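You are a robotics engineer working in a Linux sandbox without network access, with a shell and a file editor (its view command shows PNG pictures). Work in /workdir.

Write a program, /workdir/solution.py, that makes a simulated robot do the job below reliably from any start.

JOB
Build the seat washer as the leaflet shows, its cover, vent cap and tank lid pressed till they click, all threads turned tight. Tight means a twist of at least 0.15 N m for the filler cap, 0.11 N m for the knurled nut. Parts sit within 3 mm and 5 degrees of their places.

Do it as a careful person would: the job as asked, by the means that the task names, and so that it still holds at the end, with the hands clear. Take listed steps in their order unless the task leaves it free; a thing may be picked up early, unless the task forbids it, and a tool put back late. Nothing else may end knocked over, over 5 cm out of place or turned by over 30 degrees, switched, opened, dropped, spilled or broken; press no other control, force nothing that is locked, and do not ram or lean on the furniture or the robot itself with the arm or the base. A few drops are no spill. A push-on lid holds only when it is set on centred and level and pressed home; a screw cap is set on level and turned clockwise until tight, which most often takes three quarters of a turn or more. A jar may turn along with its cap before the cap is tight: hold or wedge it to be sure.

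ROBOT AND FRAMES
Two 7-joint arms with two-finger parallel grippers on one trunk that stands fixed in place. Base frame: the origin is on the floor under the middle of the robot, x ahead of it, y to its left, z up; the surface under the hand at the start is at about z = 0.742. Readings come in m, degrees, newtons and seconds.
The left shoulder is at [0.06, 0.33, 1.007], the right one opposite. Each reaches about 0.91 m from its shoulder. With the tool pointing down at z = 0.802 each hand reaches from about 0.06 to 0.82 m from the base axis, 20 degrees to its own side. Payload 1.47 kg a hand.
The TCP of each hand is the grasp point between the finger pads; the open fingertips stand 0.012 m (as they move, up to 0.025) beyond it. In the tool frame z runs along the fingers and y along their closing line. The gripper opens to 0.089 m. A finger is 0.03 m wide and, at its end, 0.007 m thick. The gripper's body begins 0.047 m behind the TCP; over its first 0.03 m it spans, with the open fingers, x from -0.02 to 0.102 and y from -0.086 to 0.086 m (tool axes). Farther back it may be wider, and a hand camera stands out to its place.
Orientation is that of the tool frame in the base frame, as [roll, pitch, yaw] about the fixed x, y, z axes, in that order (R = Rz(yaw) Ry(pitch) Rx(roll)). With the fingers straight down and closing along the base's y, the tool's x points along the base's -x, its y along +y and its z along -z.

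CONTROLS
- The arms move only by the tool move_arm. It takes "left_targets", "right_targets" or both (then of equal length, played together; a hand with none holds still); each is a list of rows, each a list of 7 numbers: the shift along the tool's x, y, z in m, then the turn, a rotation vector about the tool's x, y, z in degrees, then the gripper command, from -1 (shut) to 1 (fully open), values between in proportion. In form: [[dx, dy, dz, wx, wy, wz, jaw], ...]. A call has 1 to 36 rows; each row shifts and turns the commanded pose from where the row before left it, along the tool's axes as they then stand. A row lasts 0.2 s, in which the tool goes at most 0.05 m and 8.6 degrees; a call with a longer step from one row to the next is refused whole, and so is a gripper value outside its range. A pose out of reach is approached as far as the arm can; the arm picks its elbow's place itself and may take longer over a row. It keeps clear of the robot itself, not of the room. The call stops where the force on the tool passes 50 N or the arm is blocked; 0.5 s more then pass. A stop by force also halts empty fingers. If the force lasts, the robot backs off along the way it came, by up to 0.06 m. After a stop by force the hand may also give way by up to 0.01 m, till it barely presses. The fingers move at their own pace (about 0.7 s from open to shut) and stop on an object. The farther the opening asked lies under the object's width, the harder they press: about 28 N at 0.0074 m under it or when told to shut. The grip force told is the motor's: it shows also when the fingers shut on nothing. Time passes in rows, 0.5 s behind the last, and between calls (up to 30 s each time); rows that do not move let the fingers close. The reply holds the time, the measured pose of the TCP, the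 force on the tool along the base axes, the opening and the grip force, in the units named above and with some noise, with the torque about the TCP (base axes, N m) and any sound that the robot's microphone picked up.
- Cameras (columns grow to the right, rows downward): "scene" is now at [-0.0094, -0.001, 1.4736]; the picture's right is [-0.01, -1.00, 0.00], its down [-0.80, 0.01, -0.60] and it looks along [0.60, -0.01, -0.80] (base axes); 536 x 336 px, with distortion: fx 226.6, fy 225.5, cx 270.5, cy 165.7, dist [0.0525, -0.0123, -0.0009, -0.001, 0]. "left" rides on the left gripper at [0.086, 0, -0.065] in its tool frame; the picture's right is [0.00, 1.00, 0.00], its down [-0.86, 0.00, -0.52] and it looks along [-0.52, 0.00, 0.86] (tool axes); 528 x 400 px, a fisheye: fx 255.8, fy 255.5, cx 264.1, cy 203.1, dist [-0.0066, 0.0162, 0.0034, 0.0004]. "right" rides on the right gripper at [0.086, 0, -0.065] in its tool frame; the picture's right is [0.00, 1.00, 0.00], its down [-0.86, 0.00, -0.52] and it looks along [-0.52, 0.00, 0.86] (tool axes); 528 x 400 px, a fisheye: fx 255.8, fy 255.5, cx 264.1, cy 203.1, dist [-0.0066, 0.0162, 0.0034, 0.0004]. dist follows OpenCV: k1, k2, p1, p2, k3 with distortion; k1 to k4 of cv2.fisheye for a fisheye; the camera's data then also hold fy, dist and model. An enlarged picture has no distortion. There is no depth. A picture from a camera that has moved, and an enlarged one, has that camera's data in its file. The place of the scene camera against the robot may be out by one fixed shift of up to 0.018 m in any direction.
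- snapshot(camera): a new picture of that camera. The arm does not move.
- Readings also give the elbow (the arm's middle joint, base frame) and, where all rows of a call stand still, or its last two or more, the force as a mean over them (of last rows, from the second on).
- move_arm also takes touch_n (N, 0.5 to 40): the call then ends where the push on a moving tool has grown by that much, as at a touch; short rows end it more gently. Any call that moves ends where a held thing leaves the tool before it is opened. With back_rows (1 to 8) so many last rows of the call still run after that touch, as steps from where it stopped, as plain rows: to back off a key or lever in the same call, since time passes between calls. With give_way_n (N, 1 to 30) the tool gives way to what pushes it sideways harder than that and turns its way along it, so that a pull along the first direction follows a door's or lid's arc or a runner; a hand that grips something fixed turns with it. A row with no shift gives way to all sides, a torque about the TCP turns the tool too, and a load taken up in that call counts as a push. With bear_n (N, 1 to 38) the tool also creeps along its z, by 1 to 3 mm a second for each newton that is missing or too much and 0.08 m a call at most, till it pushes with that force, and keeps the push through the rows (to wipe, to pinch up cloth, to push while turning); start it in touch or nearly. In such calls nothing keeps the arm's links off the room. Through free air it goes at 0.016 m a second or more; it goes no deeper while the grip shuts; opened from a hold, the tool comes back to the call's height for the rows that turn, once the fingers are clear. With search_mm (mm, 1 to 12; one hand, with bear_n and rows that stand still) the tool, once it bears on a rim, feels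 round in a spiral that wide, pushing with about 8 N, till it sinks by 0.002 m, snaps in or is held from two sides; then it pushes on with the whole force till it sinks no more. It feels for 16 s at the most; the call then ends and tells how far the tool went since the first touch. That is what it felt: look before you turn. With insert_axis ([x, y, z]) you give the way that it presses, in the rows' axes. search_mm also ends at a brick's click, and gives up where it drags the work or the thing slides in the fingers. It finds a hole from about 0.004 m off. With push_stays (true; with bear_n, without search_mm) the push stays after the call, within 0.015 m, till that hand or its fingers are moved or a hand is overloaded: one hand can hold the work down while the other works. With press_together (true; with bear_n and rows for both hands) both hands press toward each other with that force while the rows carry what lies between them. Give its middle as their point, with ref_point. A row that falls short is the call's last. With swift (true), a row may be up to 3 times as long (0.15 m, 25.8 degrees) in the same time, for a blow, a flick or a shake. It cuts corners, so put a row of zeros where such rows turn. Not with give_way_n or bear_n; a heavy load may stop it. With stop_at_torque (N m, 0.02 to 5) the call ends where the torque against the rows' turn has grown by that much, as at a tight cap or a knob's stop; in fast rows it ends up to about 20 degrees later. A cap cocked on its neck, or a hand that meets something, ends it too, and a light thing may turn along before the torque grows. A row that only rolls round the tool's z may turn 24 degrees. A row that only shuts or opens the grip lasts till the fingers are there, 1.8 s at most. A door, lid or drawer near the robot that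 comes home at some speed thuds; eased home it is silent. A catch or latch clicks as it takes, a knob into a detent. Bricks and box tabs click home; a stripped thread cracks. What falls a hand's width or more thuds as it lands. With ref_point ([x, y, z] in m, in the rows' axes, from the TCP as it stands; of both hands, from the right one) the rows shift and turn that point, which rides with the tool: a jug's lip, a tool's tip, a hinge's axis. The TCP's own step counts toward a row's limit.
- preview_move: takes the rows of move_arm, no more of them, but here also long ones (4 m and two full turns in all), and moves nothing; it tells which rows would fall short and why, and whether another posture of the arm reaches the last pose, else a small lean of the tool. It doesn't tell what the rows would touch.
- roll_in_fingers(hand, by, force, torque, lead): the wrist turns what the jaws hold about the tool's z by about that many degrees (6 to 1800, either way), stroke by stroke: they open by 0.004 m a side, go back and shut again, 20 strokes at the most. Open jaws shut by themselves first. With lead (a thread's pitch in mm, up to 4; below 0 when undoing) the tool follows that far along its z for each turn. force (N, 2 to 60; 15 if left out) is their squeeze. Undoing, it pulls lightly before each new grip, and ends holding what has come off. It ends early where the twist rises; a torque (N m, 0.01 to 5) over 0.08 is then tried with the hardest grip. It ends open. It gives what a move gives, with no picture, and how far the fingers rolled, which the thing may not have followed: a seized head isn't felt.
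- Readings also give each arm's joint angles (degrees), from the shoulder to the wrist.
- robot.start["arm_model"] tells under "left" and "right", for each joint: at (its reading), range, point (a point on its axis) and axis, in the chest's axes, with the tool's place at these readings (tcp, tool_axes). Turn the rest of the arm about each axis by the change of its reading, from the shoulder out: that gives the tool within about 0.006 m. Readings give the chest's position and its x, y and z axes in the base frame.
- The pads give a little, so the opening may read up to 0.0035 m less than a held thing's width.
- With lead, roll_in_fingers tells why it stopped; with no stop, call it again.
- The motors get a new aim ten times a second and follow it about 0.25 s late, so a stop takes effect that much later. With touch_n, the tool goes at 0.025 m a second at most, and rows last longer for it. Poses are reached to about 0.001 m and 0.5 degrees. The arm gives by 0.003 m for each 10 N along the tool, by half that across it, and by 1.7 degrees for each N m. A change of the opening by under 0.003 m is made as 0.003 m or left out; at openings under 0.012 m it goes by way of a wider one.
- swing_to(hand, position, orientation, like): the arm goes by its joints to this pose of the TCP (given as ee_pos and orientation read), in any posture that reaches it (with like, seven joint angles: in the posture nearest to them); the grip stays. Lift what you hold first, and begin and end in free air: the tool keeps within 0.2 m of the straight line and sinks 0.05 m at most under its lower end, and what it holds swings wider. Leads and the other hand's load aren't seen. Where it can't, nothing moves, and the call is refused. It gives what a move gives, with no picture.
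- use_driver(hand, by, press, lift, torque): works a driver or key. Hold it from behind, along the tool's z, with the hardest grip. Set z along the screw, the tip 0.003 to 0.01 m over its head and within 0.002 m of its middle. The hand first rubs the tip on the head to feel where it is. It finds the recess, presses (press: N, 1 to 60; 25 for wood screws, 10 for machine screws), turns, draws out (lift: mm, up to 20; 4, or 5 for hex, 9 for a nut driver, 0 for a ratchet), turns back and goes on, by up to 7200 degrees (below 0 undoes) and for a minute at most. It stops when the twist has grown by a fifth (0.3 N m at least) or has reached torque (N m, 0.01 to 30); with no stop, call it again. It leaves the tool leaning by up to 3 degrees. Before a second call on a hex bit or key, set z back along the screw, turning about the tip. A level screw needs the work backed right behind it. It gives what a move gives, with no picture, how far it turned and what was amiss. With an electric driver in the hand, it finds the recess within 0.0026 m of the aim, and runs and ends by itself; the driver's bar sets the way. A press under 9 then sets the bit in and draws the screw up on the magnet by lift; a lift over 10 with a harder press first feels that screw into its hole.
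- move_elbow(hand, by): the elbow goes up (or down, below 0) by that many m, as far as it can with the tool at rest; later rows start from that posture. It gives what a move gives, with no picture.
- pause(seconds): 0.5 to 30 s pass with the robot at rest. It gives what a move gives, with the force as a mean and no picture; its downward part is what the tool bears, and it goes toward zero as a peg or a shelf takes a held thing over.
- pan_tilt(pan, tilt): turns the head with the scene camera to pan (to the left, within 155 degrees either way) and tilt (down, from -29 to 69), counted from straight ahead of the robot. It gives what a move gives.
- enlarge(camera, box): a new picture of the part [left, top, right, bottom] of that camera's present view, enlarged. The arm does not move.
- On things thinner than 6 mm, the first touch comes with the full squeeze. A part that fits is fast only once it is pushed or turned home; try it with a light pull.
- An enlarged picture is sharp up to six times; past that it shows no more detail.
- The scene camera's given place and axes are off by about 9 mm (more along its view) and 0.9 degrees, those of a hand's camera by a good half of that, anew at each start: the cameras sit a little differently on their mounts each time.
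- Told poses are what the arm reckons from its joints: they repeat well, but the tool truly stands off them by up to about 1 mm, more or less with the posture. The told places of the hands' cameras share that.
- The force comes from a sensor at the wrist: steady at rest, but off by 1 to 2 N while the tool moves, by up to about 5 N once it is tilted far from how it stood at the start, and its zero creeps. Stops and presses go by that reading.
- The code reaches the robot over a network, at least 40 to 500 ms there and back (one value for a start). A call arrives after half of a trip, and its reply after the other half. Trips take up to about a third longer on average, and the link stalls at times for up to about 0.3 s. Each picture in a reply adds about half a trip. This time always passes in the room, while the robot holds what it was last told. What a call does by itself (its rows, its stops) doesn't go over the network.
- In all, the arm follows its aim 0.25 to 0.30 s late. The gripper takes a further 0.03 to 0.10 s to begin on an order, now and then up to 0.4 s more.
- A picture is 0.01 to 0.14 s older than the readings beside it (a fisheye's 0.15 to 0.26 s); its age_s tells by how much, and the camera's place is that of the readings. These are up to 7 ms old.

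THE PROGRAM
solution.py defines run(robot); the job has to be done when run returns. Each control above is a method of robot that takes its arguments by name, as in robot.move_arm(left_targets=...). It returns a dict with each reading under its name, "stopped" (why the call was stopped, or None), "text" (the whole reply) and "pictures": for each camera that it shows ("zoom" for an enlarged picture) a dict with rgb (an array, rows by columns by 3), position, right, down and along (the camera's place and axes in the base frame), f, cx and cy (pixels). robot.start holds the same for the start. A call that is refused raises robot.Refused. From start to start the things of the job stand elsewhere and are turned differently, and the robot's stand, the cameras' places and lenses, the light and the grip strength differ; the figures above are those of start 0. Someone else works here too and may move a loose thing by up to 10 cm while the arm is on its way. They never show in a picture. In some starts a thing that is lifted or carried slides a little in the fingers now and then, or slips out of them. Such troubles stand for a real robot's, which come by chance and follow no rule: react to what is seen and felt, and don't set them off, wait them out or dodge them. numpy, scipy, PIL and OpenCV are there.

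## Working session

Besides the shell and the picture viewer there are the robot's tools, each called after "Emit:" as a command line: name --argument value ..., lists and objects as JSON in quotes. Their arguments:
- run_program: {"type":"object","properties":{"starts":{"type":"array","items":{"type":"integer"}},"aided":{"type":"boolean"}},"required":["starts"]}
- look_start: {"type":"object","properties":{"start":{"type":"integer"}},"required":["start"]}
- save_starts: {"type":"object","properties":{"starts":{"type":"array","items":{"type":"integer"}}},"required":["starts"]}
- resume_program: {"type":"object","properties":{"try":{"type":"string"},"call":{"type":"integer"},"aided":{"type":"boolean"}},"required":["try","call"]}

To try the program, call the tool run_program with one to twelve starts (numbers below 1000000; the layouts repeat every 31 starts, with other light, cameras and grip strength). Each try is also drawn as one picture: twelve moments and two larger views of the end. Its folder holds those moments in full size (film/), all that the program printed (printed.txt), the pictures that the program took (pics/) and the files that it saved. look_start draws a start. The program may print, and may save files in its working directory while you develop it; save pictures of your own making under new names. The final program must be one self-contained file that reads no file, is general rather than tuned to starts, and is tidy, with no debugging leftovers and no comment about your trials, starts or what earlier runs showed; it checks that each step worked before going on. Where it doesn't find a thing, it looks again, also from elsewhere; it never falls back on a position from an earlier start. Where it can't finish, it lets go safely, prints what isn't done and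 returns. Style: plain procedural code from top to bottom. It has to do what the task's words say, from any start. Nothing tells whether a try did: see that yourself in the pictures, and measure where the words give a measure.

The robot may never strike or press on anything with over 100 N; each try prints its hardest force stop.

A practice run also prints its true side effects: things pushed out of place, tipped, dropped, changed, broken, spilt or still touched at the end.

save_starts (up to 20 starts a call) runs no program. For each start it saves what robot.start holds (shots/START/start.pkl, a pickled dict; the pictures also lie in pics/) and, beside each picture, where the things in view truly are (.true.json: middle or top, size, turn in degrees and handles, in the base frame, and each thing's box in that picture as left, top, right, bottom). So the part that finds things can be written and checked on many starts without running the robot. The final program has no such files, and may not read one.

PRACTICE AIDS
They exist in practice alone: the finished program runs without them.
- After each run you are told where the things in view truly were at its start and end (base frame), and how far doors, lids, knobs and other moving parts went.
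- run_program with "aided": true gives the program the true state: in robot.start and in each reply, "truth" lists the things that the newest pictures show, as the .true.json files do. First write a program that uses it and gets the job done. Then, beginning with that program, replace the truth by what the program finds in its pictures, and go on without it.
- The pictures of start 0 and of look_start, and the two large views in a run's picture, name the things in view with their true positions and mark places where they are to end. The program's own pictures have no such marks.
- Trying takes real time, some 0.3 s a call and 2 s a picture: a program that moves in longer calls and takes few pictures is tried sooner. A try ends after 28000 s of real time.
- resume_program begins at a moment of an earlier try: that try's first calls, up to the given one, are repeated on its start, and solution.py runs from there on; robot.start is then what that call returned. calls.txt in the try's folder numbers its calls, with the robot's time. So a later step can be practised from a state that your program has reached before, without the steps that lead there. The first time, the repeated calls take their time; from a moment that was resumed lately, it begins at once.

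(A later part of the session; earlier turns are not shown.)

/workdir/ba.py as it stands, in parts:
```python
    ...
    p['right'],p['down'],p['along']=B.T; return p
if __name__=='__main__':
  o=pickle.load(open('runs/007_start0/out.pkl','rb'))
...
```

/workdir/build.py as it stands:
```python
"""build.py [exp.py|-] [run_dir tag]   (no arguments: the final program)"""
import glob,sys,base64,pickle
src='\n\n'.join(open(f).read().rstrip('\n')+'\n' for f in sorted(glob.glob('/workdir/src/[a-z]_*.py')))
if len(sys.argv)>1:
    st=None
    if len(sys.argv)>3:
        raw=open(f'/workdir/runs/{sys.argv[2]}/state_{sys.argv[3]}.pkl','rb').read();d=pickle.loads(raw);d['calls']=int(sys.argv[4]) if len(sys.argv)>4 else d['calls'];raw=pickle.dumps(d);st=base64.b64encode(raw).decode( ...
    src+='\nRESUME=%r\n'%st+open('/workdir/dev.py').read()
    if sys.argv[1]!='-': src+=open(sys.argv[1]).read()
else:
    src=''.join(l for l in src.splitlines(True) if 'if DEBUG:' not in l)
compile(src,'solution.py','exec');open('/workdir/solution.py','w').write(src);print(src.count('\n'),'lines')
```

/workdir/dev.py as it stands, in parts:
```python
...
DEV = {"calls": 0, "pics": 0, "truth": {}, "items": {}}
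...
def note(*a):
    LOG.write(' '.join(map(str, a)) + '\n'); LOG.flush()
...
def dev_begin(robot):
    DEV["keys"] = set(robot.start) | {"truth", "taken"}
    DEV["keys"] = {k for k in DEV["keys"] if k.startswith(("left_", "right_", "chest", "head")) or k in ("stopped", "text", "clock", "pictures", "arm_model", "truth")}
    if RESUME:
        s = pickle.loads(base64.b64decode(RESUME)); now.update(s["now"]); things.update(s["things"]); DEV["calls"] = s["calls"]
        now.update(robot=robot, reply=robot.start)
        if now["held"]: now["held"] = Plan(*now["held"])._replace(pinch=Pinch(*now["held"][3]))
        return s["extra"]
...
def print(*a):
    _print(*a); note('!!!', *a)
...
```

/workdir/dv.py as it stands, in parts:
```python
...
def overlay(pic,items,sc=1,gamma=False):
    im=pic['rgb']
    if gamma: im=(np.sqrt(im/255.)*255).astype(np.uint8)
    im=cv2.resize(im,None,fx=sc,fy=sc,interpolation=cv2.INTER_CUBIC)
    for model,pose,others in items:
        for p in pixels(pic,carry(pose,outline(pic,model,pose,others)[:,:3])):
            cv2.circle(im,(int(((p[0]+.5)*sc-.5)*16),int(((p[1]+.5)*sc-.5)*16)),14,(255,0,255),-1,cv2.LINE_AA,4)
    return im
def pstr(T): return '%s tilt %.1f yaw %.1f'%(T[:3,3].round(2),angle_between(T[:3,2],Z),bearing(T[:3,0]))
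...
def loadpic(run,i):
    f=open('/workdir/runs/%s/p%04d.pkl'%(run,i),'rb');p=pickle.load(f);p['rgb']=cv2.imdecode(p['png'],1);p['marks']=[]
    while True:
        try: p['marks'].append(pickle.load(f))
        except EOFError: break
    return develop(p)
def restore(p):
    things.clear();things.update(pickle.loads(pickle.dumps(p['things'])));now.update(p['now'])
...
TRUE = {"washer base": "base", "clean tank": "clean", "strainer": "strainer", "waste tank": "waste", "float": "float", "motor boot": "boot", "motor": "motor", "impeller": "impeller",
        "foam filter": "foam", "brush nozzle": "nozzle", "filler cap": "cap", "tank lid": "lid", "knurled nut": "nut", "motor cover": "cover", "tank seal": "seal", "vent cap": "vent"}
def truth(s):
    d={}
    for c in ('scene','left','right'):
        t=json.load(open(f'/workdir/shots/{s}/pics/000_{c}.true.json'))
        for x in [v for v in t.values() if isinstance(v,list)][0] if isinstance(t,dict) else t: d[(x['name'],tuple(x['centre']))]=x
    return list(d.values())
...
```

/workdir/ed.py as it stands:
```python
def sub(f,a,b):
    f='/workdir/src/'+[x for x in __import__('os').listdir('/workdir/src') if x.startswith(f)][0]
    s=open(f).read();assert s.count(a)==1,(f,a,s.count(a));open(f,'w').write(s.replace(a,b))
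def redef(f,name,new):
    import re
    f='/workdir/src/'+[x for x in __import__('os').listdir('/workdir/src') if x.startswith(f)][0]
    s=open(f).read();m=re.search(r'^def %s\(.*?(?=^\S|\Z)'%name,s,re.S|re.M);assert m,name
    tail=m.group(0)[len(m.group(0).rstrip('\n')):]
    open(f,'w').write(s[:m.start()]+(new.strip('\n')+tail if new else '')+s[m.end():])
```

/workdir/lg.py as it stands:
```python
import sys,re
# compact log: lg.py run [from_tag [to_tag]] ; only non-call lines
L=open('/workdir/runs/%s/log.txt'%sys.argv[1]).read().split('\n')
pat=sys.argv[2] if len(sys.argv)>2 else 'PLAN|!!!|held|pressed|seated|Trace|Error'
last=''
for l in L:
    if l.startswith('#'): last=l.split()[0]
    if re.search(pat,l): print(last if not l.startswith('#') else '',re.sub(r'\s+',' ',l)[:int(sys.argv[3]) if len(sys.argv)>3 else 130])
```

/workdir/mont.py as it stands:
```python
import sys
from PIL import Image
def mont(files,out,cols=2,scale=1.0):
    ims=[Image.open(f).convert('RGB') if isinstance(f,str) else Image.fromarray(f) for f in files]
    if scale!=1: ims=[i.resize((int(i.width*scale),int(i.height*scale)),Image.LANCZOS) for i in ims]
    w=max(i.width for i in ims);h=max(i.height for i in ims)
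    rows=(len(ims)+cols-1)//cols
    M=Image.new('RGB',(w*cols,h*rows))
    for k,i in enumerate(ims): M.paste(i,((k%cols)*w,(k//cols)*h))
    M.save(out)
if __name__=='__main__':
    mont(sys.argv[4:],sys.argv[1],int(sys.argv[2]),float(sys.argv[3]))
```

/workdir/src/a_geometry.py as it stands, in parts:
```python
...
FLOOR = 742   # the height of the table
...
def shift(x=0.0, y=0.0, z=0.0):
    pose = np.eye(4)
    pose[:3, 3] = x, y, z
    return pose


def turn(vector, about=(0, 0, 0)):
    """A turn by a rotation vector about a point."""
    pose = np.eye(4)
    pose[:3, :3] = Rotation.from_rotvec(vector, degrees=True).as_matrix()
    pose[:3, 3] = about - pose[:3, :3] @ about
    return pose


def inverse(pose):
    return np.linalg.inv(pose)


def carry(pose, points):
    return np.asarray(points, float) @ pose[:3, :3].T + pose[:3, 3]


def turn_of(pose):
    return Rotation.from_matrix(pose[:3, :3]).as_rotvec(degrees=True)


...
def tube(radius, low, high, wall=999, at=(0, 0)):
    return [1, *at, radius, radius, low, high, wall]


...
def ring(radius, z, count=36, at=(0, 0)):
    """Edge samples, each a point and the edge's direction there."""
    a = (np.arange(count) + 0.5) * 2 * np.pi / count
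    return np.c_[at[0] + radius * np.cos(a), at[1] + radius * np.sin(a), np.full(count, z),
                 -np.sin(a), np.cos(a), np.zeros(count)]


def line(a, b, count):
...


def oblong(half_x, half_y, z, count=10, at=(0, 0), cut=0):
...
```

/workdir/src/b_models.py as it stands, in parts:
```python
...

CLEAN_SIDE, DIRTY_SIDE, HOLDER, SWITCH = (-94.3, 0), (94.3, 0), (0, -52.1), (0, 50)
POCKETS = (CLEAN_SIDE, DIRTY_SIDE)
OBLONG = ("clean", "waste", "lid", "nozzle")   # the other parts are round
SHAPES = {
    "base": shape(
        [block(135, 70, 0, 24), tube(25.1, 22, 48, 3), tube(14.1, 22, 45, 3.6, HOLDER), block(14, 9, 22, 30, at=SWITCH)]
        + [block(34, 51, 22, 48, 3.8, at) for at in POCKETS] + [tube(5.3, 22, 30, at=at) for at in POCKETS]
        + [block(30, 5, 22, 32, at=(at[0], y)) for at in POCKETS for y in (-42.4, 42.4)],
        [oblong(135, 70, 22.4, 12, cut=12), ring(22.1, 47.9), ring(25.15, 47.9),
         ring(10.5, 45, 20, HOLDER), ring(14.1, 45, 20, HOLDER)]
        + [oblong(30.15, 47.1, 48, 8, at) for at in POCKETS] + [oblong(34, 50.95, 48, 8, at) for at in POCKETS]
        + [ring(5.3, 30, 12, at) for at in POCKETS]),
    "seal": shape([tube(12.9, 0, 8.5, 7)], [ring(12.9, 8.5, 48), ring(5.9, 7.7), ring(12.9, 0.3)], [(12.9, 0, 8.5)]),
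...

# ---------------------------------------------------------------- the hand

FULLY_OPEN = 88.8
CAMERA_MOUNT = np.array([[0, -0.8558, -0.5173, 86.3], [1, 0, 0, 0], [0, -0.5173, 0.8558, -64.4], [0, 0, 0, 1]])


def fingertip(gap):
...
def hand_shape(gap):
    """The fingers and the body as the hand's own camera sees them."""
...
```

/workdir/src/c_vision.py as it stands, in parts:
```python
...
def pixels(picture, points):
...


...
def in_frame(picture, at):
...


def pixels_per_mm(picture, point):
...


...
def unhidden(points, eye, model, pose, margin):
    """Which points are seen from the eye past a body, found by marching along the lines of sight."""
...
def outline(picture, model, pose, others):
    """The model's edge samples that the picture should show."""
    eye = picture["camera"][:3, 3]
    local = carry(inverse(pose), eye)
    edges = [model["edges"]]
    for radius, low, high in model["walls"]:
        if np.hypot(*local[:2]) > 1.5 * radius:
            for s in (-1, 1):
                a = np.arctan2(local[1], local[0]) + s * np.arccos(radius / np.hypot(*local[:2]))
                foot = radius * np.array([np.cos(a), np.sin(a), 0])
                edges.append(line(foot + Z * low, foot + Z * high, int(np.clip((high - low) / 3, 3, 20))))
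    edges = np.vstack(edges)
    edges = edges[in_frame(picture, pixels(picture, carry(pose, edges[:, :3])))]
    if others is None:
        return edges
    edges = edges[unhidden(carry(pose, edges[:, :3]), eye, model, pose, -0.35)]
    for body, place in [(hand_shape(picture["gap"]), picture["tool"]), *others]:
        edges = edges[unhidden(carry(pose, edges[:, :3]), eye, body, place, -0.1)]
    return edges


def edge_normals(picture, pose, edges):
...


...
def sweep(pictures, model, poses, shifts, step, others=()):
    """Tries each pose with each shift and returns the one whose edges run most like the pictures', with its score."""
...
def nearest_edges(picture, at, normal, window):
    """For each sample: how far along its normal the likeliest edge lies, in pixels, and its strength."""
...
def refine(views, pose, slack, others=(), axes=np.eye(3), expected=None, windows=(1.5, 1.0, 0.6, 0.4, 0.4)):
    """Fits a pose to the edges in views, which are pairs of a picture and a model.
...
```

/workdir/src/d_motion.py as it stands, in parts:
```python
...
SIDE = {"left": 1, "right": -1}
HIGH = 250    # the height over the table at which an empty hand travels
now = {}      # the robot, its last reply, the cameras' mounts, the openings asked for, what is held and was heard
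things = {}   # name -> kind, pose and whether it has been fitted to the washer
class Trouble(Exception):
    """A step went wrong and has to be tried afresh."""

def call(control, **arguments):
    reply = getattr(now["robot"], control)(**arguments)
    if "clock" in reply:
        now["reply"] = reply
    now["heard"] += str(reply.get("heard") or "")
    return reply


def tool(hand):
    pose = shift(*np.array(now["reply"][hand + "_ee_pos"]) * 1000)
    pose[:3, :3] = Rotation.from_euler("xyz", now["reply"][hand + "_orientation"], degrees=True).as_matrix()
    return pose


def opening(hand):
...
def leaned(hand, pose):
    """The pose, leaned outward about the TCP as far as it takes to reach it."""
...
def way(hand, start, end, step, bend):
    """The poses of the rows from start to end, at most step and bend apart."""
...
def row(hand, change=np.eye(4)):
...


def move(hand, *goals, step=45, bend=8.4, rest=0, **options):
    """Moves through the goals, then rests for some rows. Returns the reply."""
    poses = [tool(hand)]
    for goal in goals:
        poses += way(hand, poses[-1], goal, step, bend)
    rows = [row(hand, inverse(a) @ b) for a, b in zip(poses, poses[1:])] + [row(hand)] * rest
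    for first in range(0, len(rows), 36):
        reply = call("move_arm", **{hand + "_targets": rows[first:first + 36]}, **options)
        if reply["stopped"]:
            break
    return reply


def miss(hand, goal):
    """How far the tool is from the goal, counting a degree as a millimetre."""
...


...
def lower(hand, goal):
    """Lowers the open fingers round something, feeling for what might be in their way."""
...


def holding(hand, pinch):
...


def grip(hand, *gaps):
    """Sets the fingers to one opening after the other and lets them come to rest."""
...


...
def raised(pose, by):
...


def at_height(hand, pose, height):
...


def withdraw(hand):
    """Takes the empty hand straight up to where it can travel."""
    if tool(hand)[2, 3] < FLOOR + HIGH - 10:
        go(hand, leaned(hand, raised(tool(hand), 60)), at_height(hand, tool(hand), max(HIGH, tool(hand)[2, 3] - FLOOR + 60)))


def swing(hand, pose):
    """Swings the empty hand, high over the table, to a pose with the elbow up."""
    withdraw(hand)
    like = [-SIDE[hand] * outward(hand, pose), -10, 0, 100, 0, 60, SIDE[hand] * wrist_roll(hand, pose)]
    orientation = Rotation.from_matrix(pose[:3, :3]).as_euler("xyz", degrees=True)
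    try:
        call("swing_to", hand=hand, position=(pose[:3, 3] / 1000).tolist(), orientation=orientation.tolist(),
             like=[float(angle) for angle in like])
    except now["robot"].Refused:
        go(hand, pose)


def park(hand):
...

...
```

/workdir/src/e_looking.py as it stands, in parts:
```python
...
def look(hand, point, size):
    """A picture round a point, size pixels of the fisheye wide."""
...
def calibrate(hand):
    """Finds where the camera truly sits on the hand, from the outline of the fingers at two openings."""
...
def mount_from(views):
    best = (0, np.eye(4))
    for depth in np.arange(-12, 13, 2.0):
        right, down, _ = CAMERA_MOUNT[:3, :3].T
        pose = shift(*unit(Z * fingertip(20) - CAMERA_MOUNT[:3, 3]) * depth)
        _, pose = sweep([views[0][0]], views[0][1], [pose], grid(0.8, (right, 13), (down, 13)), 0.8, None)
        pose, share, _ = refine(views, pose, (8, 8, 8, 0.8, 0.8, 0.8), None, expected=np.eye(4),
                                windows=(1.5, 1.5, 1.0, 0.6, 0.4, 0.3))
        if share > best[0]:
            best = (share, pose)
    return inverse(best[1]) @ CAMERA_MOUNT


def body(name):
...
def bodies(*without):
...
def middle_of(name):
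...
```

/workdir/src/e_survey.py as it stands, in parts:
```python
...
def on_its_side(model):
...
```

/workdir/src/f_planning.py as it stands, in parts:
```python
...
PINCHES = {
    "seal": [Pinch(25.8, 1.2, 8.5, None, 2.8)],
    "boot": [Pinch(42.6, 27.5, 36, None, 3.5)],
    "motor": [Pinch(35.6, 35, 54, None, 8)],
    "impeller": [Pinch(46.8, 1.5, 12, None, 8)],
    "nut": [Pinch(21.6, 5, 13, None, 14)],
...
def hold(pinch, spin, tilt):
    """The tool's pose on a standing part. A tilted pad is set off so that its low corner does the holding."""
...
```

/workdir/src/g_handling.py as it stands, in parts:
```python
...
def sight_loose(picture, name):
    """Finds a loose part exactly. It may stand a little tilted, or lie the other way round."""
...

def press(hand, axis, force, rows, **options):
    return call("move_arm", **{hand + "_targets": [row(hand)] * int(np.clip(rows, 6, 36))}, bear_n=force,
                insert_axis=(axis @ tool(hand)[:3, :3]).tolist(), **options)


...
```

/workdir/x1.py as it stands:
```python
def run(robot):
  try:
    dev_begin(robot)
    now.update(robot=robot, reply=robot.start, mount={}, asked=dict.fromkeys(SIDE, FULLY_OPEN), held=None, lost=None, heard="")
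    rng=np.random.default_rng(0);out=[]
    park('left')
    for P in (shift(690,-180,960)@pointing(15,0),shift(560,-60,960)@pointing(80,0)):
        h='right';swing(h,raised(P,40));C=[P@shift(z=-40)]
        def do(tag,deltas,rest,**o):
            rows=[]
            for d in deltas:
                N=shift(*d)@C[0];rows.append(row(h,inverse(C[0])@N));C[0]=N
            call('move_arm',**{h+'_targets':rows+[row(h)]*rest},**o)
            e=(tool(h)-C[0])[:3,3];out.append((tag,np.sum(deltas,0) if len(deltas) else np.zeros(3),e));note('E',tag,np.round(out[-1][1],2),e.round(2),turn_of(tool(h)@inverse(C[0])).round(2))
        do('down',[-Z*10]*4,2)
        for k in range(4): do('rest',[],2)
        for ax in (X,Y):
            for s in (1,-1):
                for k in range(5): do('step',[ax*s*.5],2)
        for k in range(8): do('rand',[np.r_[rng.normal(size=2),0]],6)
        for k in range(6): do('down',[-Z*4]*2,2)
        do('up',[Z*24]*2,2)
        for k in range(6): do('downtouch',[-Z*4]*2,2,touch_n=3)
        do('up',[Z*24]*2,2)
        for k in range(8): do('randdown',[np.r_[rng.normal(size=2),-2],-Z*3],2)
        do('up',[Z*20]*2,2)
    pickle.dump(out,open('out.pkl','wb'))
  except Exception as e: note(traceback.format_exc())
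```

View /workdir/v2.png

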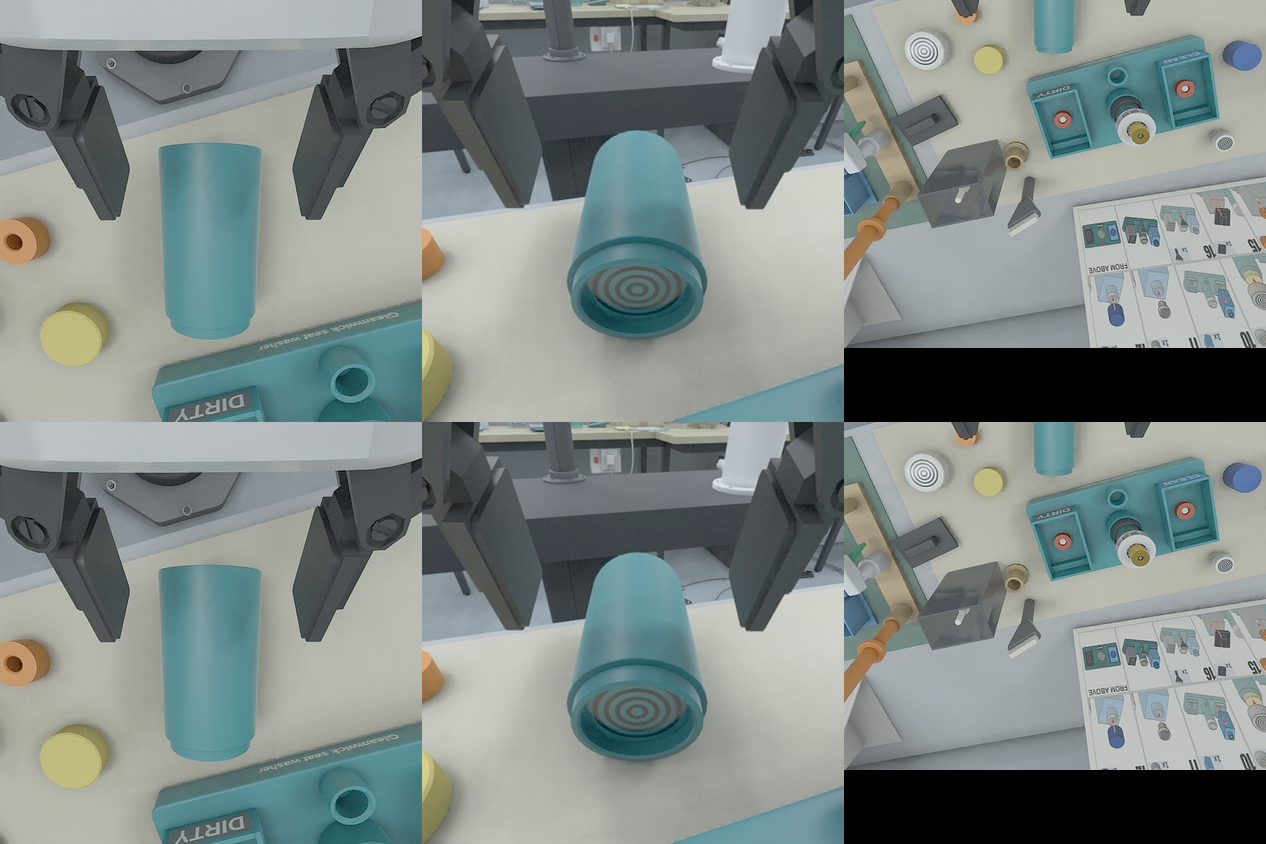

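```bash
cd /workdir; cat > t11.py <<'E'
exec(open('/workdir/dv.py').read())
ims=[]
for i in (254,261):
    p=loadpic('028_start9',i);restore(p)
    for n,T in p['marks'][1:]:
        im=overlay(p,[(SHAPES['cover'],T,[])],2,True)[::-1,::-1];ims.append(im[280:930,280:770]);print(pstr(T),len(outline(p,SHAPES['cover'],T,[])))
mont(ims,'v.png',4,.8)
E
python3 t11.py
```

```text
[566.43 -20.49 768.62] tilt 89.6 yaw 164.9 122
[472.83   4.72 770.34] tilt 90.3 yaw 164.9 116
[472.4    5.55 771.36] tilt 90.3 yaw 165.5 196
[565.91 -18.78 770.6 ] tilt 89.6 yaw 165.5 116
```

View /workdir/v.png

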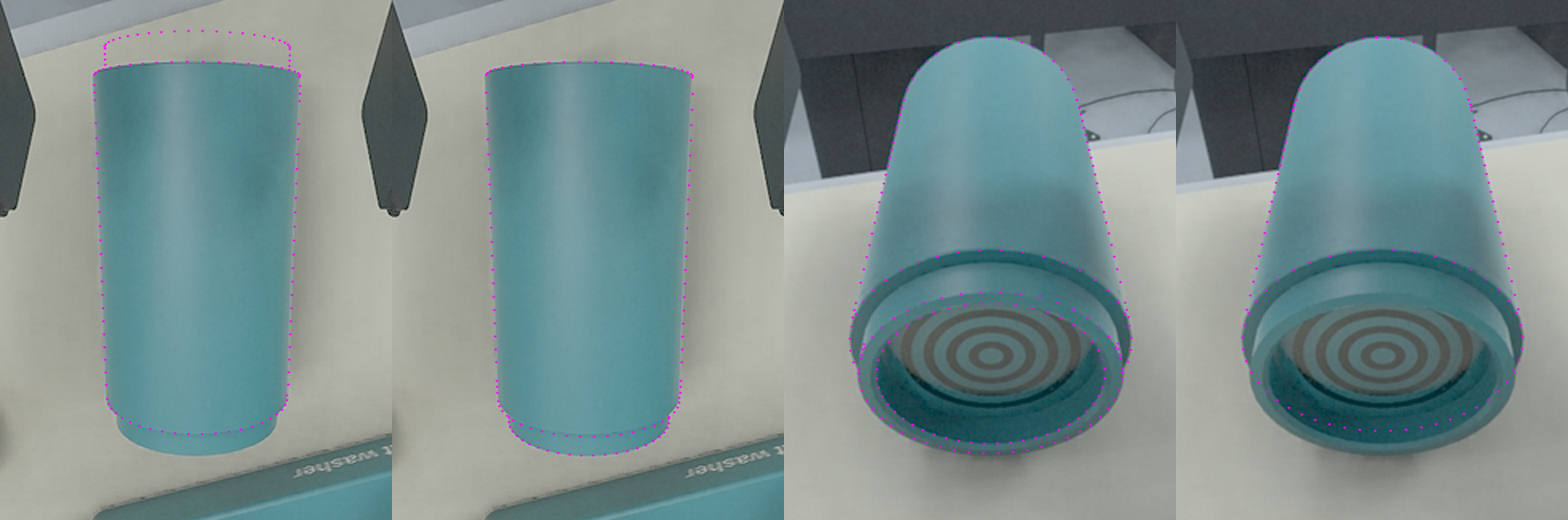

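```bash
cd /workdir
cat >> dv.py <<'E'
def picids(run): return sorted(int(f[1:5]) for f in os.listdir('/workdir/runs/'+run) if f[0]=='p' and f.endswith('.pkl'))
def rawpic(run,i):
    f=open('/workdir/runs/%s/p%04d.pkl'%(run,i),'rb');p=pickle.load(f);p['marks']=[]
    while True:
        try: p['marks'].append(pickle.load(f))
        except EOFError: break
    return p
def tr(p,kind,near=None):
    c=[t for t in p['truth'] if TRUE.get(t['name'])==kind]
    return min(c,key=lambda t:0 if near is None else np.linalg.norm(np.array(t['centre'])*1000-near)) if c else None
E
cat > t12.py <<'E'
exec(open('/workdir/dv.py').read())
for run in ('028_start1','028_start3','028_start5','028_start9'):
  out={}
  for i in picids(run)[10:]:
    p=loadpic(run,i);restore(p);t=tr(p,'base')
    if not t or 'base' not in things or things['cover']['fitted']: continue
    T=shift(t['centre'][0]*1000,t['centre'][1]*1000,742)@turn(Z*t['yaw'])
    if T[:3,0]@things['base']['pose'][:3,0]<0: T=T@turn(Z*180)
    F,sh,c=refine([(p,SHAPES['base'])],T,(3,3,3,.1,.1,1),bodies('base'),windows=(2,1.5,1,.6,.4))
    if c>200 and sh>.6:
        d=np.linalg.norm(p['camera'][:3,3]-carry(T,Z*40));out.setdefault((p['hand'],d>230),[]).append(np.r_[d,(F-T)[:3,3],turn_of(F@inverse(T))[2],sh])
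  for k,v in sorted(out.items()): print(run,k,len(v),np.mean(v,0),np.std(v,0)[1:5])
print(t)
E
python3 t12.py
```

```text
028_start3 ('right', np.False_) 5 [192.28  -0.13   0.23  -1.14  -0.09   0.76] [0.69 0.21 0.2  0.03]
028_start3 ('right', np.True_) 3 [358.82  -0.1    0.56  -2.62  -0.07   0.87] [0.62 0.09 1.   0.08]
028_start5 ('right', np.False_) 1 [161.43  -1.01  -1.14  -1.5    0.36   0.65] [0. 0. 0. 0.]
028_start5 ('right', np.True_) 23 [338.46  -1.33  -1.12  -2.5    0.3    0.86] [0.49 0.43 0.52 0.09]
028_start9 ('left', np.True_) 4 [369.77   1.53   0.37  -3.44   0.26   0.75] [1.12 1.24 0.6  0.07]
{'name': 'washer base', 'centre': [0.683, 0.057, 0.766], 'size': [0.27, 0.14, 0.048], 'yaw': -89.0, 'tilt': 0, 'foot_top_z': [0.742, 0.79]}
```

```bash
cd /workdir; cat > t13.py <<'E'
exec(open('/workdir/dv.py').read())
from collections import Counter
S={}
for s in range(16):
    for t in truth(s): S.setdefault(t['name'],Counter())[tuple(t['size'])]+=1
for k,v in S.items(): print(k,dict(v))
p=loadpic('028_start5',75);print(p['f'],p['centre'],p['rgb'].shape)
ids=picids('028_start5');print(ids)
E
python3 t13.py; ls runs/028_start5/pics | head -8; cat runs/028_start5/pics/$(ls runs/028_start5/pics | grep json | sed -n 12p)
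```

```text
washer base {(0.27, 0.14, 0.048): 16}
tank seal {(0.026, 0.026, 0.008): 32}
clean tank {(0.059, 0.093, 0.114): 16}
strainer {(0.031, 0.031, 0.023): 16}
waste tank {(0.059, 0.093, 0.096): 16}
float {(0.03, 0.03, 0.018): 15}
motor boot {(0.043, 0.043, 0.036): 16}
motor {(0.036, 0.036, 0.081): 16}
impeller {(0.047, 0.047, 0.012): 16}
foam filter {(0.044, 0.044, 0.018): 16}
brush nozzle {(0.054, 0.02, 0.088): 16}
filler cap {(0.042, 0.042, 0.024): 16}
tank lid {(0.059, 0.093, 0.028): 16}
knurled nut {(0.022, 0.022, 0.013): 16}
motor cover {(0.058, 0.058, 0.104): 16}
vent cap {(0.059, 0.059, 0.023): 1}
300.6 [264.1 374.4] (436, 528, 3)
[2, 4, 6, 8, 12, 15, 19, 22, 25, 28, 32, 34, 40, 49, 54, 56, 62, 71, 75, 77, 83, 92, 96, 98, 104, 110, 114, 116, 120, 123, 126, 130, 133, 137, 140, 143, 146, 149, 152, 155, 159, 162, 166, 169, 172, 175, 178, 181, 184, 188, 191, 195, 198, 201, 204, 207, 210, 213, 217, 220, 224, 227, 230, 233]
000_left.json
000_left.png
000_right.json
000_right.png
000_scene.json
000_scene.png
002_zoom.json
002_zoom.png
{"position": [0.5207, -0.3001, 1.0993], "right": [-0.0046, -1.0, -0.0018], "down": [-0.955, 0.0038, 0.2966], "along": [-0.2966, 0.003, -0.955], "f": 300.6, "cx": 264.1, "cy": 374.4, "age_s": 0.238}
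```

```bash
cd /workdir; cat > bundle.py <<'E'
# refit model dims over many pictures:  bundle.py kinds runs...
exec(open('/workdir/dv.py').read())
import scipy.sparse as sp, scipy.sparse.linalg as spl, re
_ring,_oblong,_line,_posts,_shape=ring,oblong,line,posts,shape
class G:
    def __init__(s,f,a,k): s.f,s.a,s.k=f,list(a),k
def rec(f): return lambda *a,**k: G(f,a,k)
ns=dict(globals());ns.update(ring=rec('ring'),oblong=rec('oblong'),line=rec('line'),posts=rec('posts'),shape=lambda so,ed,walls=():dict(ed=ed,walls=walls))
src=open('src/b_models.py').read();exec(src[src.index('CLEAN_SIDE, DIRTY'):src.index('# ---------------------------------------------------------------- the hand')],ns)
REC=ns['SHAPES']
def names(kind):
    out={}
    def key(g,n): return (kind,g.f,tuple(g.a[:n]))
    for g in REC[kind]['ed']:
        n={'ring':2,'oblong':3,'posts':2,'line':0}[g.f]
        g.p=[key(g,n)+(j,) for j in range(n)]
        for j in range(n): out[g.p[j]]=g.a[j]
        at=g.k.get('at',g.a[n+1] if g.f in('ring','oblong') and len(g.a)>n+1 else (0,0));g.at=at
        if at[0]: out[(kind,'atx',abs(at[0]),0)]=abs(at[0])
        if at[1]: out[(kind,'aty',abs(at[1]),0)]=abs(at[1])
    for w in REC[kind]['walls']: out[(kind,'wall',tuple(w[:3]),0)]=w[0]
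    return out
def edges_of(kind,P,local):
    E=[]
    for g in REC[kind]['ed']:
        a=list(g.a);k=dict(g.k);n=len(g.p);a[:n]=[P[q] for q in g.p]
        if any(g.at):
            at=tuple(np.sign(v)*P[(kind,ax,abs(v),0)] if v else 0 for v,ax in zip(g.at,('atx','aty')))
            if 'at' in k: k['at']=at
            else: a[n+1]=at
        E.append(globals()[g.f](*a,**k))
    for w in REC[kind]['walls']:
        r=P[(kind,'wall',tuple(w[:3]),0)];h=max(np.hypot(*local[:2]),1.01*r)
        for s in(-1,1):
            a=np.arctan2(local[1],local[0])+s*np.arccos(r/h);f=r*np.array([np.cos(a),np.sin(a),0]);E.append(line(f+Z*w[1],f+Z*w[2],int(np.clip((w[2]-w[1])/3,3,20)))+(0 if h>1.5*r else np.array([0,0,-999,0,0,0])))
    return np.vstack(E)
def solve(obs,inst,free_global=True,iters=(1.5,1.2,.8,.6,.5),prior=.5,G0=np.zeros(7)):
    """obs: (picture, kind, instance key, others); inst: key -> (pose, sigma6)"""
    P={};[P.update(names(k)) for k in {o[1] for o in obs}];P0=dict(P)
    idx={};sig=[]
    def blk(key,s):
        if key not in idx: idx[key]=len(sig);sig.extend(s)
        return idx[key]
    for q in P: blk(q,[prior])
    blk('G',[1.5]*3+[.3]*3+[.01] if free_global is True else free_global if free_global else [1e-5]*7)
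    for p,kind,key,_ in obs: blk(('m',p['run'],p['hand']),[.4]*3+[.15]*3);blk(('p',p['run'],p['id']),[.45]*3+[.04]*3);blk(('i',key),inst[key][1])
    sig=np.array(sig);x=np.zeros(len(sig));get=lambda key,n=6:x[idx[key]:idx[key]+n]
    D=lambda d:shift(*d[:3])@turn(d[3:6])
    for w in iters:
        rows=[];rs=[];P={q:P0[q]+x[idx[q]] for q in P0};stat={}
        for p,kind,key,others in obs:
            def proj(g,m,j,i,PP=P,E=None):
                cam=shift(*j[:3])@turn(j[3:],p['tool'][:3,3])@p['tool']@D(g+G0)@inverse(p['tool'])@p['camera']@D(m);T0=inst[key][0];T=shift(*i[:3])@turn(i[3:],T0[:3,3])@T0
                pic=dict(p,camera=cam,f=p['f']*(1+g[6]+G0[6]))
                if E is None: E=edges_of(kind,PP,carry(inverse(T),cam[:3,3]))
                return pic,T,E,pixels(pic,carry(T,E[:,:3]))
            keys=['G',('m',p['run'],p['hand']),('p',p['run'],p['id']),('i',key)];v=[get('G',7)]+[get(k) for k in keys[1:]]
            pic,T,E,at=proj(*v);W=carry(T,E[:,:3]);eye=pic['camera'][:3,3]
            ok=in_frame(pic,at)&(E[:,2]>-500)&unhidden(W,eye,SHAPES[kind],T,-.5)
            for b,pl in [(hand_shape(p['gap']),p['tool']),*others]: ok&=unhidden(W,eye,b,pl,-.1)
            if ok.sum()<15: continue
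            sc=pixels_per_mm(pic,T[:3,3]);_,nr=edge_normals(pic,T,E);d,s=nearest_edges(pic,at,nr,max(1.5,w*sc));sca=np.hypot(.3,.1*sc)
            wt=np.sqrt(ok*np.clip((s-1.5)/3,0,1)*min(1,80/ok.sum()))/(1+(d/sca/(1+w))**2)/sca
            J=[];C=[]
            for b,k in enumerate(keys):
                for j in range(len(v[b])):
                    u=[a.copy() for a in v];h=1e-4 if j==6 else .02;u[b][j]+=h;J.append(((proj(*u,E=E)[3]-at)*nr).sum(1)/h);C.append(idx[k]+j)
            for q in P:
                if q[0]==kind:
                    J.append(((proj(*v,PP=dict(P,**{}) | {q:P[q]+.02})[3]-at)*nr).sum(1)/.02);C.append(idx[q])
                    if q[3]==0:
                        m=(np.abs(J[-1])>1e-3)&ok;stat.setdefault(q,[]).extend(((s>2.2)&(np.abs(d)<2.5*sca))[m])
            J=np.array(J).T*wt[:,None];rows.append((C,J.T@J,J.T@(d*wt)));rs.append((d/sca)[ok&(s>2.2)])
        H=np.diag(1/sig**2);b=-x/sig**2
        for C,h,g in rows: H[np.ix_(C,C)]+=h;b[C]+=g
        x+=np.linalg.solve(H,b);print('median',np.median(np.abs(np.concatenate(rs))).round(3),len(rows),flush=True)
    sd=np.sqrt(np.diag(np.linalg.inv(H)));print('global',(get('G',7)+G0).round(4).tolist(),sd[idx['G']:idx['G']+7].round(3).tolist())
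    last=None
    for q in P0:
        if q[:3]!=last: print('\n',q[0],q[1],q[2],'found %.2f:'%np.mean(stat.get(q) or [0]),end=' ');last=q[:3]
        print('%.2f(%.2f)'%(P0[q]+x[idx[q]],sd[idx[q]]),end=' ')
    print()
    return {k:x[i:i+6] for k,i in idx.items() if k[0] in 'mip' and len(k[0])==1}
def gather(runs,kinds,far=300,every=1):
    obs=[];inst={}
    for run in runs:
        for i in picids(run)[4::every]:
            p=loadpic(run,i);p['run']=run;restore(p)
            for n in list(things):
                kind=things[n]['kind'];t=tr(p,kind,middle_of(n))
                if kind not in kinds or not t or (p['now']['held'] and p['now']['held'][1]==n): continue
                c=np.array(t['centre'])*1000
                if abs(t['foot_top_z'][0]-.742)>1e-4 or np.linalg.norm(c-middle_of(n))>8 or np.linalg.norm(c-p['camera'][:3,3])>far or 1<t['tilt']<89: continue
                T=things[n]['pose'];M=SHAPES[kind];key=(run,n,tuple(t['centre']))
                if t['tilt']>45:
                    T=shift(c[0],c[1],742)@turn(Z*t['yaw'])@on_its_side(M)
                else:
                    T=shift(c[0],c[1],742)@turn(Z*t['yaw'])
                    if kind=='base' and T[:3,0]@things[n]['pose'][:3,0]<0: T=T@turn(Z*180)
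                    if kind in OBLONG and abs(T[:3,0]@things[n]['pose'][:3,0])<.7: T=T@turn(Z*90)
                oth=bodies(n);F,sh,cnt=refine([(p,M)],T,(1,1,1,.1,.1,.5),oth)
                if sh>.5 and cnt>50: inst.setdefault(key,(T,[.4,.4,.05,.03,.03,.4] if t['tilt']<45 else [1,1,.3,.3,.3,.5]));obs.append((p,kind,key,oth))
    return obs,inst
if __name__=='__main__':
    obs,inst=gather(sys.argv[2:],sys.argv[1].split(','),420);print(len(obs))
    r=solve(obs,inst)
    for k,v in r.items():
        if k[0]=='m': print(k,v)
E
time python3 bundle.py base 028_start1 028_start3 028_start5 028_start9
```

```text
119
median 2.813 119
median 2.004 119
median 1.508 119
median 1.226 119
median 1.025 119
global [-0.2659, 0.2382, -0.0421, -0.0011, 0.1982, 0.0838, -0.0011] [0.187, 0.199, 0.242, 0.056, 0.056, 0.062, 0.001]

 base oblong (135, 70, 22.4) found 0.72: 134.87(0.05) 69.86(0.03) 22.54(0.16) 
 base ring (22.1, 47.9) found 0.62: 22.49(0.02) 48.21(0.15) 
 base ring (25.15, 47.9) found 0.54: 25.00(0.02) 47.74(0.15) 
 base ring (10.5, 45) found 0.63: 10.38(0.02) 44.68(0.15) 
 base aty 52.1 found 0.65: 52.07(0.03) 
 base ring (14.1, 45) found 0.67: 14.03(0.02) 45.67(0.15) 
 base oblong (30.15, 47.1, 48) found 0.74: 30.08(0.01) 47.10(0.02) 47.51(0.15) 
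 base atx 94.3 found 0.75: 94.05(0.03) 
 base oblong (34, 50.95, 48) found 0.77: 33.94(0.02) 50.72(0.02) 47.59(0.15) 
 base ring (5.3, 30) found 0.74: 4.74(0.01) 30.98(0.15) 
('m', '028_start1', 'left') [-0.19  0.01  0.38  0.14  0.07  0.05]
('m', '028_start1', 'right') [-0.12  0.37 -0.27  0.01 -0.06  0.05]
('m', '028_start3', 'left') [ 0.7  -0.16  0.29 -0.04 -0.04  0.03]
('m', '028_start3', 'right') [ 0.1   0.41 -0.17  0.15 -0.07  0.  ]
('m', '028_start5', 'left') [ 0.04 -0.06 -0.42 -0.06  0.17 -0.1 ]
('m', '028_start5', 'right') [-0.38 -0.32 -0.05 -0.07 -0.05  0.01]
('m', '028_start9', 'left') [-0.44 -0.19  0.1  -0.03  0.03 -0.17]
('m', '028_start9', 'right') [ 0.32 -0.04  0.17 -0.06 -0.1   0.13]
real	1m13.274s
user	1m29.908s
sys	0m1.811s
```

```bash
cd /workdir; sed -i 's/iters=(1.5,1.2,.8,.6,.5)/iters=(2.5,2.5,2,2,1.5,1.5,1.2,1,.8,.6,.5,.5)/' bundle.py; time python3 bundle.py base 028_start1 028_start3 028_start5 028_start9 | grep -v "^('m"; cat > t14.py <<'E'
exec(open('/workdir/dv.py').read())
p=loadpic('028_start3',165);restore(p)
for n,T in p['marks']: things[n]['pose']=T
im=overlay(p,[(*body('base'),bodies('base'))],3,True)[::-1,::-1]
cv2.imwrite('v.png',im[500:1500,100:1500,::-1])
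E
python3 t14.py
```

```text
119
median 3.083 119
median 1.943 119
median 1.235 119
median 0.878 119
median 0.691 119
median 0.602 119
median 0.531 119
median 0.494 119
median 0.48 119
median 0.468 119
median 0.465 119
median 0.46 119
global [-0.1757, 0.1465, -1.1114, 0.0347, 0.2982, 0.1429, 0.0003] [0.184, 0.197, 0.238, 0.054, 0.055, 0.061, 0.0]

 base oblong (135, 70, 22.4) found 0.94: 134.89(0.05) 69.79(0.03) 22.57(0.16) 
 base ring (22.1, 47.9) found 0.75: 22.73(0.01) 48.41(0.15) 
 base ring (25.15, 47.9) found 0.67: 24.95(0.01) 48.30(0.15) 
 base ring (10.5, 45) found 0.75: 10.27(0.01) 44.86(0.15) 
 base aty 52.1 found 0.78: 51.96(0.02) 
 base ring (14.1, 45) found 0.80: 14.00(0.01) 46.26(0.15) 
 base oblong (30.15, 47.1, 48) found 0.97: 30.07(0.01) 47.10(0.02) 48.02(0.15) 
 base atx 94.3 found 0.95: 93.91(0.03) 
 base oblong (34, 50.95, 48) found 0.96: 33.87(0.01) 50.70(0.02) 48.10(0.15) 
 base ring (5.3, 30) found 0.91: 4.53(0.01) 31.60(0.15) 
real	2m5.135s
user	3m1.139s
sys	0m1.432s
```

View /workdir/v.png

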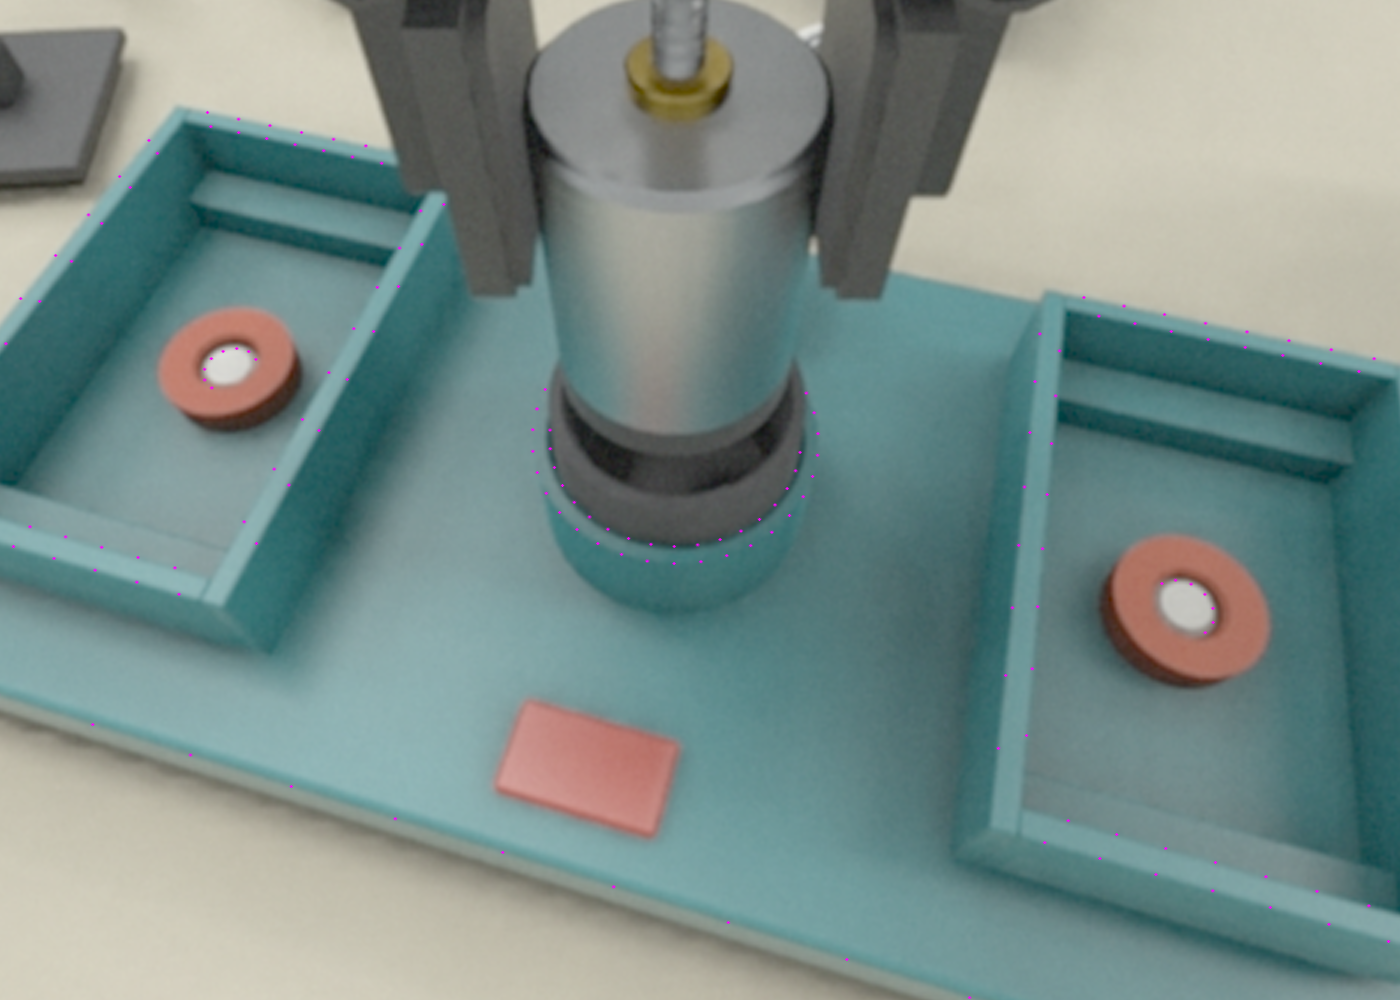

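```bash
cd /workdir
python3 - <<'E'
from ed import *
# --- aim tracking
redef('d_m','call','''
def call(control, **arguments):
    reply = getattr(now["robot"], control)(**arguments)
    if "clock" in reply:
        now["reply"] = reply
    now["heard"] += str(reply.get("heard") or "")
    return reply


def aim(hand):
    """The pose that the hand was last told, which its rows count from; it follows that more truly than it reads."""
    told = now["told"].get(hand)
    return told if told is not None and miss(hand, told) < 1.6 else tool(hand)
''')
redef('d_m','move','''
def move(hand, *goals, step=45, bend=8.4, rest=0, **options):
    """Moves through the goals, then rests for some rows. Returns the reply."""
    poses = [aim(hand)]
    for goal in goals:
        poses += way(hand, poses[-1], goal, step, bend)
    rows = [row(hand, inverse(a) @ b) for a, b in zip(poses, poses[1:])] + [row(hand)] * rest
    for first in range(0, len(rows), 36):
        reply = call("move_arm", **{hand + "_targets": rows[first:first + 36]}, **options)
        if reply["stopped"]:
            break
    now["told"][hand] = None if reply["stopped"] else poses[-1]
    return reply
''')
redef('d_m','go','''
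def go(hand, *goals, step=45, within=2):
    """Moves through free air and makes sure that the tool has come that near the last goal."""
    for _ in range(3):
        stopped = move(hand, *goals, step=step, rest=2)["stopped"]
        if now["held"] and not holding(now["held"].hand, now["held"].pinch):
            raise Trouble("it slipped out of the fingers")
        if stopped and "left the tool" not in stopped:
            raise Trouble("the arm was stopped on its way")
        if not stopped:
            goals = goals[-1:]
            if miss(hand, goals[0]) < within:
                return
    if miss(hand, goals[-1]) > within + 2:
        raise Trouble("the arm can't reach there")
''')
sub('d_m','''             like=[float(angle) for angle in like])
''','''             like=[float(angle) for angle in like])
        now["told"][hand] = pose
''')
sub('g_h','''def press(hand, axis, force, rows, **options):
''','''def press(hand, axis, force, rows, **options):
    now["told"][hand] = None
''')
sub('i_m','mount={}, asked','mount={}, told={},\n               asked')
import re,glob
for f in glob.glob('src/[gh]_*.py'):
    s=open(f).read();s=re.sub(r', within=(1\.2|0\.7|1)\)',')',s);open(f,'w').write(s)
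sub('d_m','go(hand, leaned(hand, raised(tool(hand), 60)), at_height(hand, tool(hand), max(HIGH, tool(hand)[2, 3] - FLOOR + 60)))',
 'height = max(HIGH, tool(hand)[2, 3] - FLOOR + 60)\n        go(hand, leaned(hand, raised(tool(hand), 60)), at_height(hand, tool(hand), height), within=20)')
# --- base model and camera offset
sub('b_m','(-94.3, 0), (94.3, 0), (0, -52.1), (0, 50)','(-93.9, 0), (93.9, 0), (0, -52), (0, 50)')
sub('b_m','''        [oblong(135, 70, 22.4, 12, cut=12), ring(22.1, 47.9), ring(25.15, 47.9),
         ring(10.5, 45, 20, HOLDER), ring(14.1, 45, 20, HOLDER)]
        + [oblong(30.15, 47.1, 48, 8, at) for at in POCKETS] + [oblong(34, 50.95, 48, 8, at) for at in POCKETS]
        + [ring(5.3, 30, 12, at) for at in POCKETS]),''','''        [oblong(134.9, 69.8, 22.6, 14, cut=12), ring(22.7, 48.2), ring(24.95, 48.2),
         ring(10.3, 44.9, 20, HOLDER), ring(14, 46, 20, HOLDER)]
        + [oblong(30.1, 47.1, 48, 12, at) for at in POCKETS] + [oblong(33.9, 50.7, 48, 12, at) for at in POCKETS]
        + [ring(4.55, 31.6, 16, at) for at in POCKETS]),''')
sub('b_m','tube(5.3, 22, 30, at=at)','tube(5, 22, 31.5, at=at)')
sub('b_m','tube(14.1, 22, 45, 3.6, HOLDER)','tube(14, 22, 45.5, 3.6, HOLDER)')
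sub('b_m','''[0, 0, 0, 1]])
''','''[0, 0, 0, 1]])
FINGER_OFFSET = shift(-0.18, 0.15, -1.1) @ turn((0, 0.3, 0.14))   # where the fingers' outline lies against the tool
''')
sub('e_l','return inverse(best[1]) @ CAMERA_MOUNT','return FINGER_OFFSET @ inverse(best[1]) @ CAMERA_MOUNT')
sub('c_v','[(hand_shape(picture["gap"]), picture["tool"]), *others]','[(hand_shape(picture["gap"]), picture["tool"] @ FINGER_OFFSET), *others]')
E
grep -n "within=" src/*.py; cat > x2.py <<'E'
def run(robot):
  try:
    dev_begin(robot)
    now.update(robot=robot, reply=robot.start, mount={},told={}, asked=dict.fromkeys(SIDE, FULLY_OPEN), held=None, lost=None, heard="")
    h='right';calibrate(h);park('left')
    things['boot']=dict(kind='boot',pose=shift(518,121,742),fitted=False);pin=PINCHES['boot'][0]._replace(low=25.5)
    H=hold(pin,30,0);G=things['boot']['pose']@H;swing(h,raised(G,150));grip(h,58);go(h,raised(G,25));sight_loose(look(h,middle_of('boot'),200),'boot')
    G=things['boot']['pose']@H;lower(h,G)
    for g in (39,35,31,27,22):
        grip(h,g);call('pause',seconds=.5);look(h,middle_of('boot'),160)
    grip(h,58);look(h,middle_of('boot'),160);note(DEV['truth'])
  except Exception as e: note(traceback.format_exc())
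E
python3 build.py x2.py
```

```text
src/d_motion.py:121:def go(hand, *goals, step=45, within=2):
src/d_motion.py:175:        go(hand, leaned(hand, raised(tool(hand), 60)), at_height(hand, tool(hand), height), within=20)
src/g_handling.py:82:    go(hand, leaned(hand, raised(start, 30)), step=15, within=99)
src/g_handling.py:109:    go(hand, leaned(hand, raised(tool(hand), min(pinch.high - pinch.low + 15, 40))), step=12, within=99)
1639 lines
```

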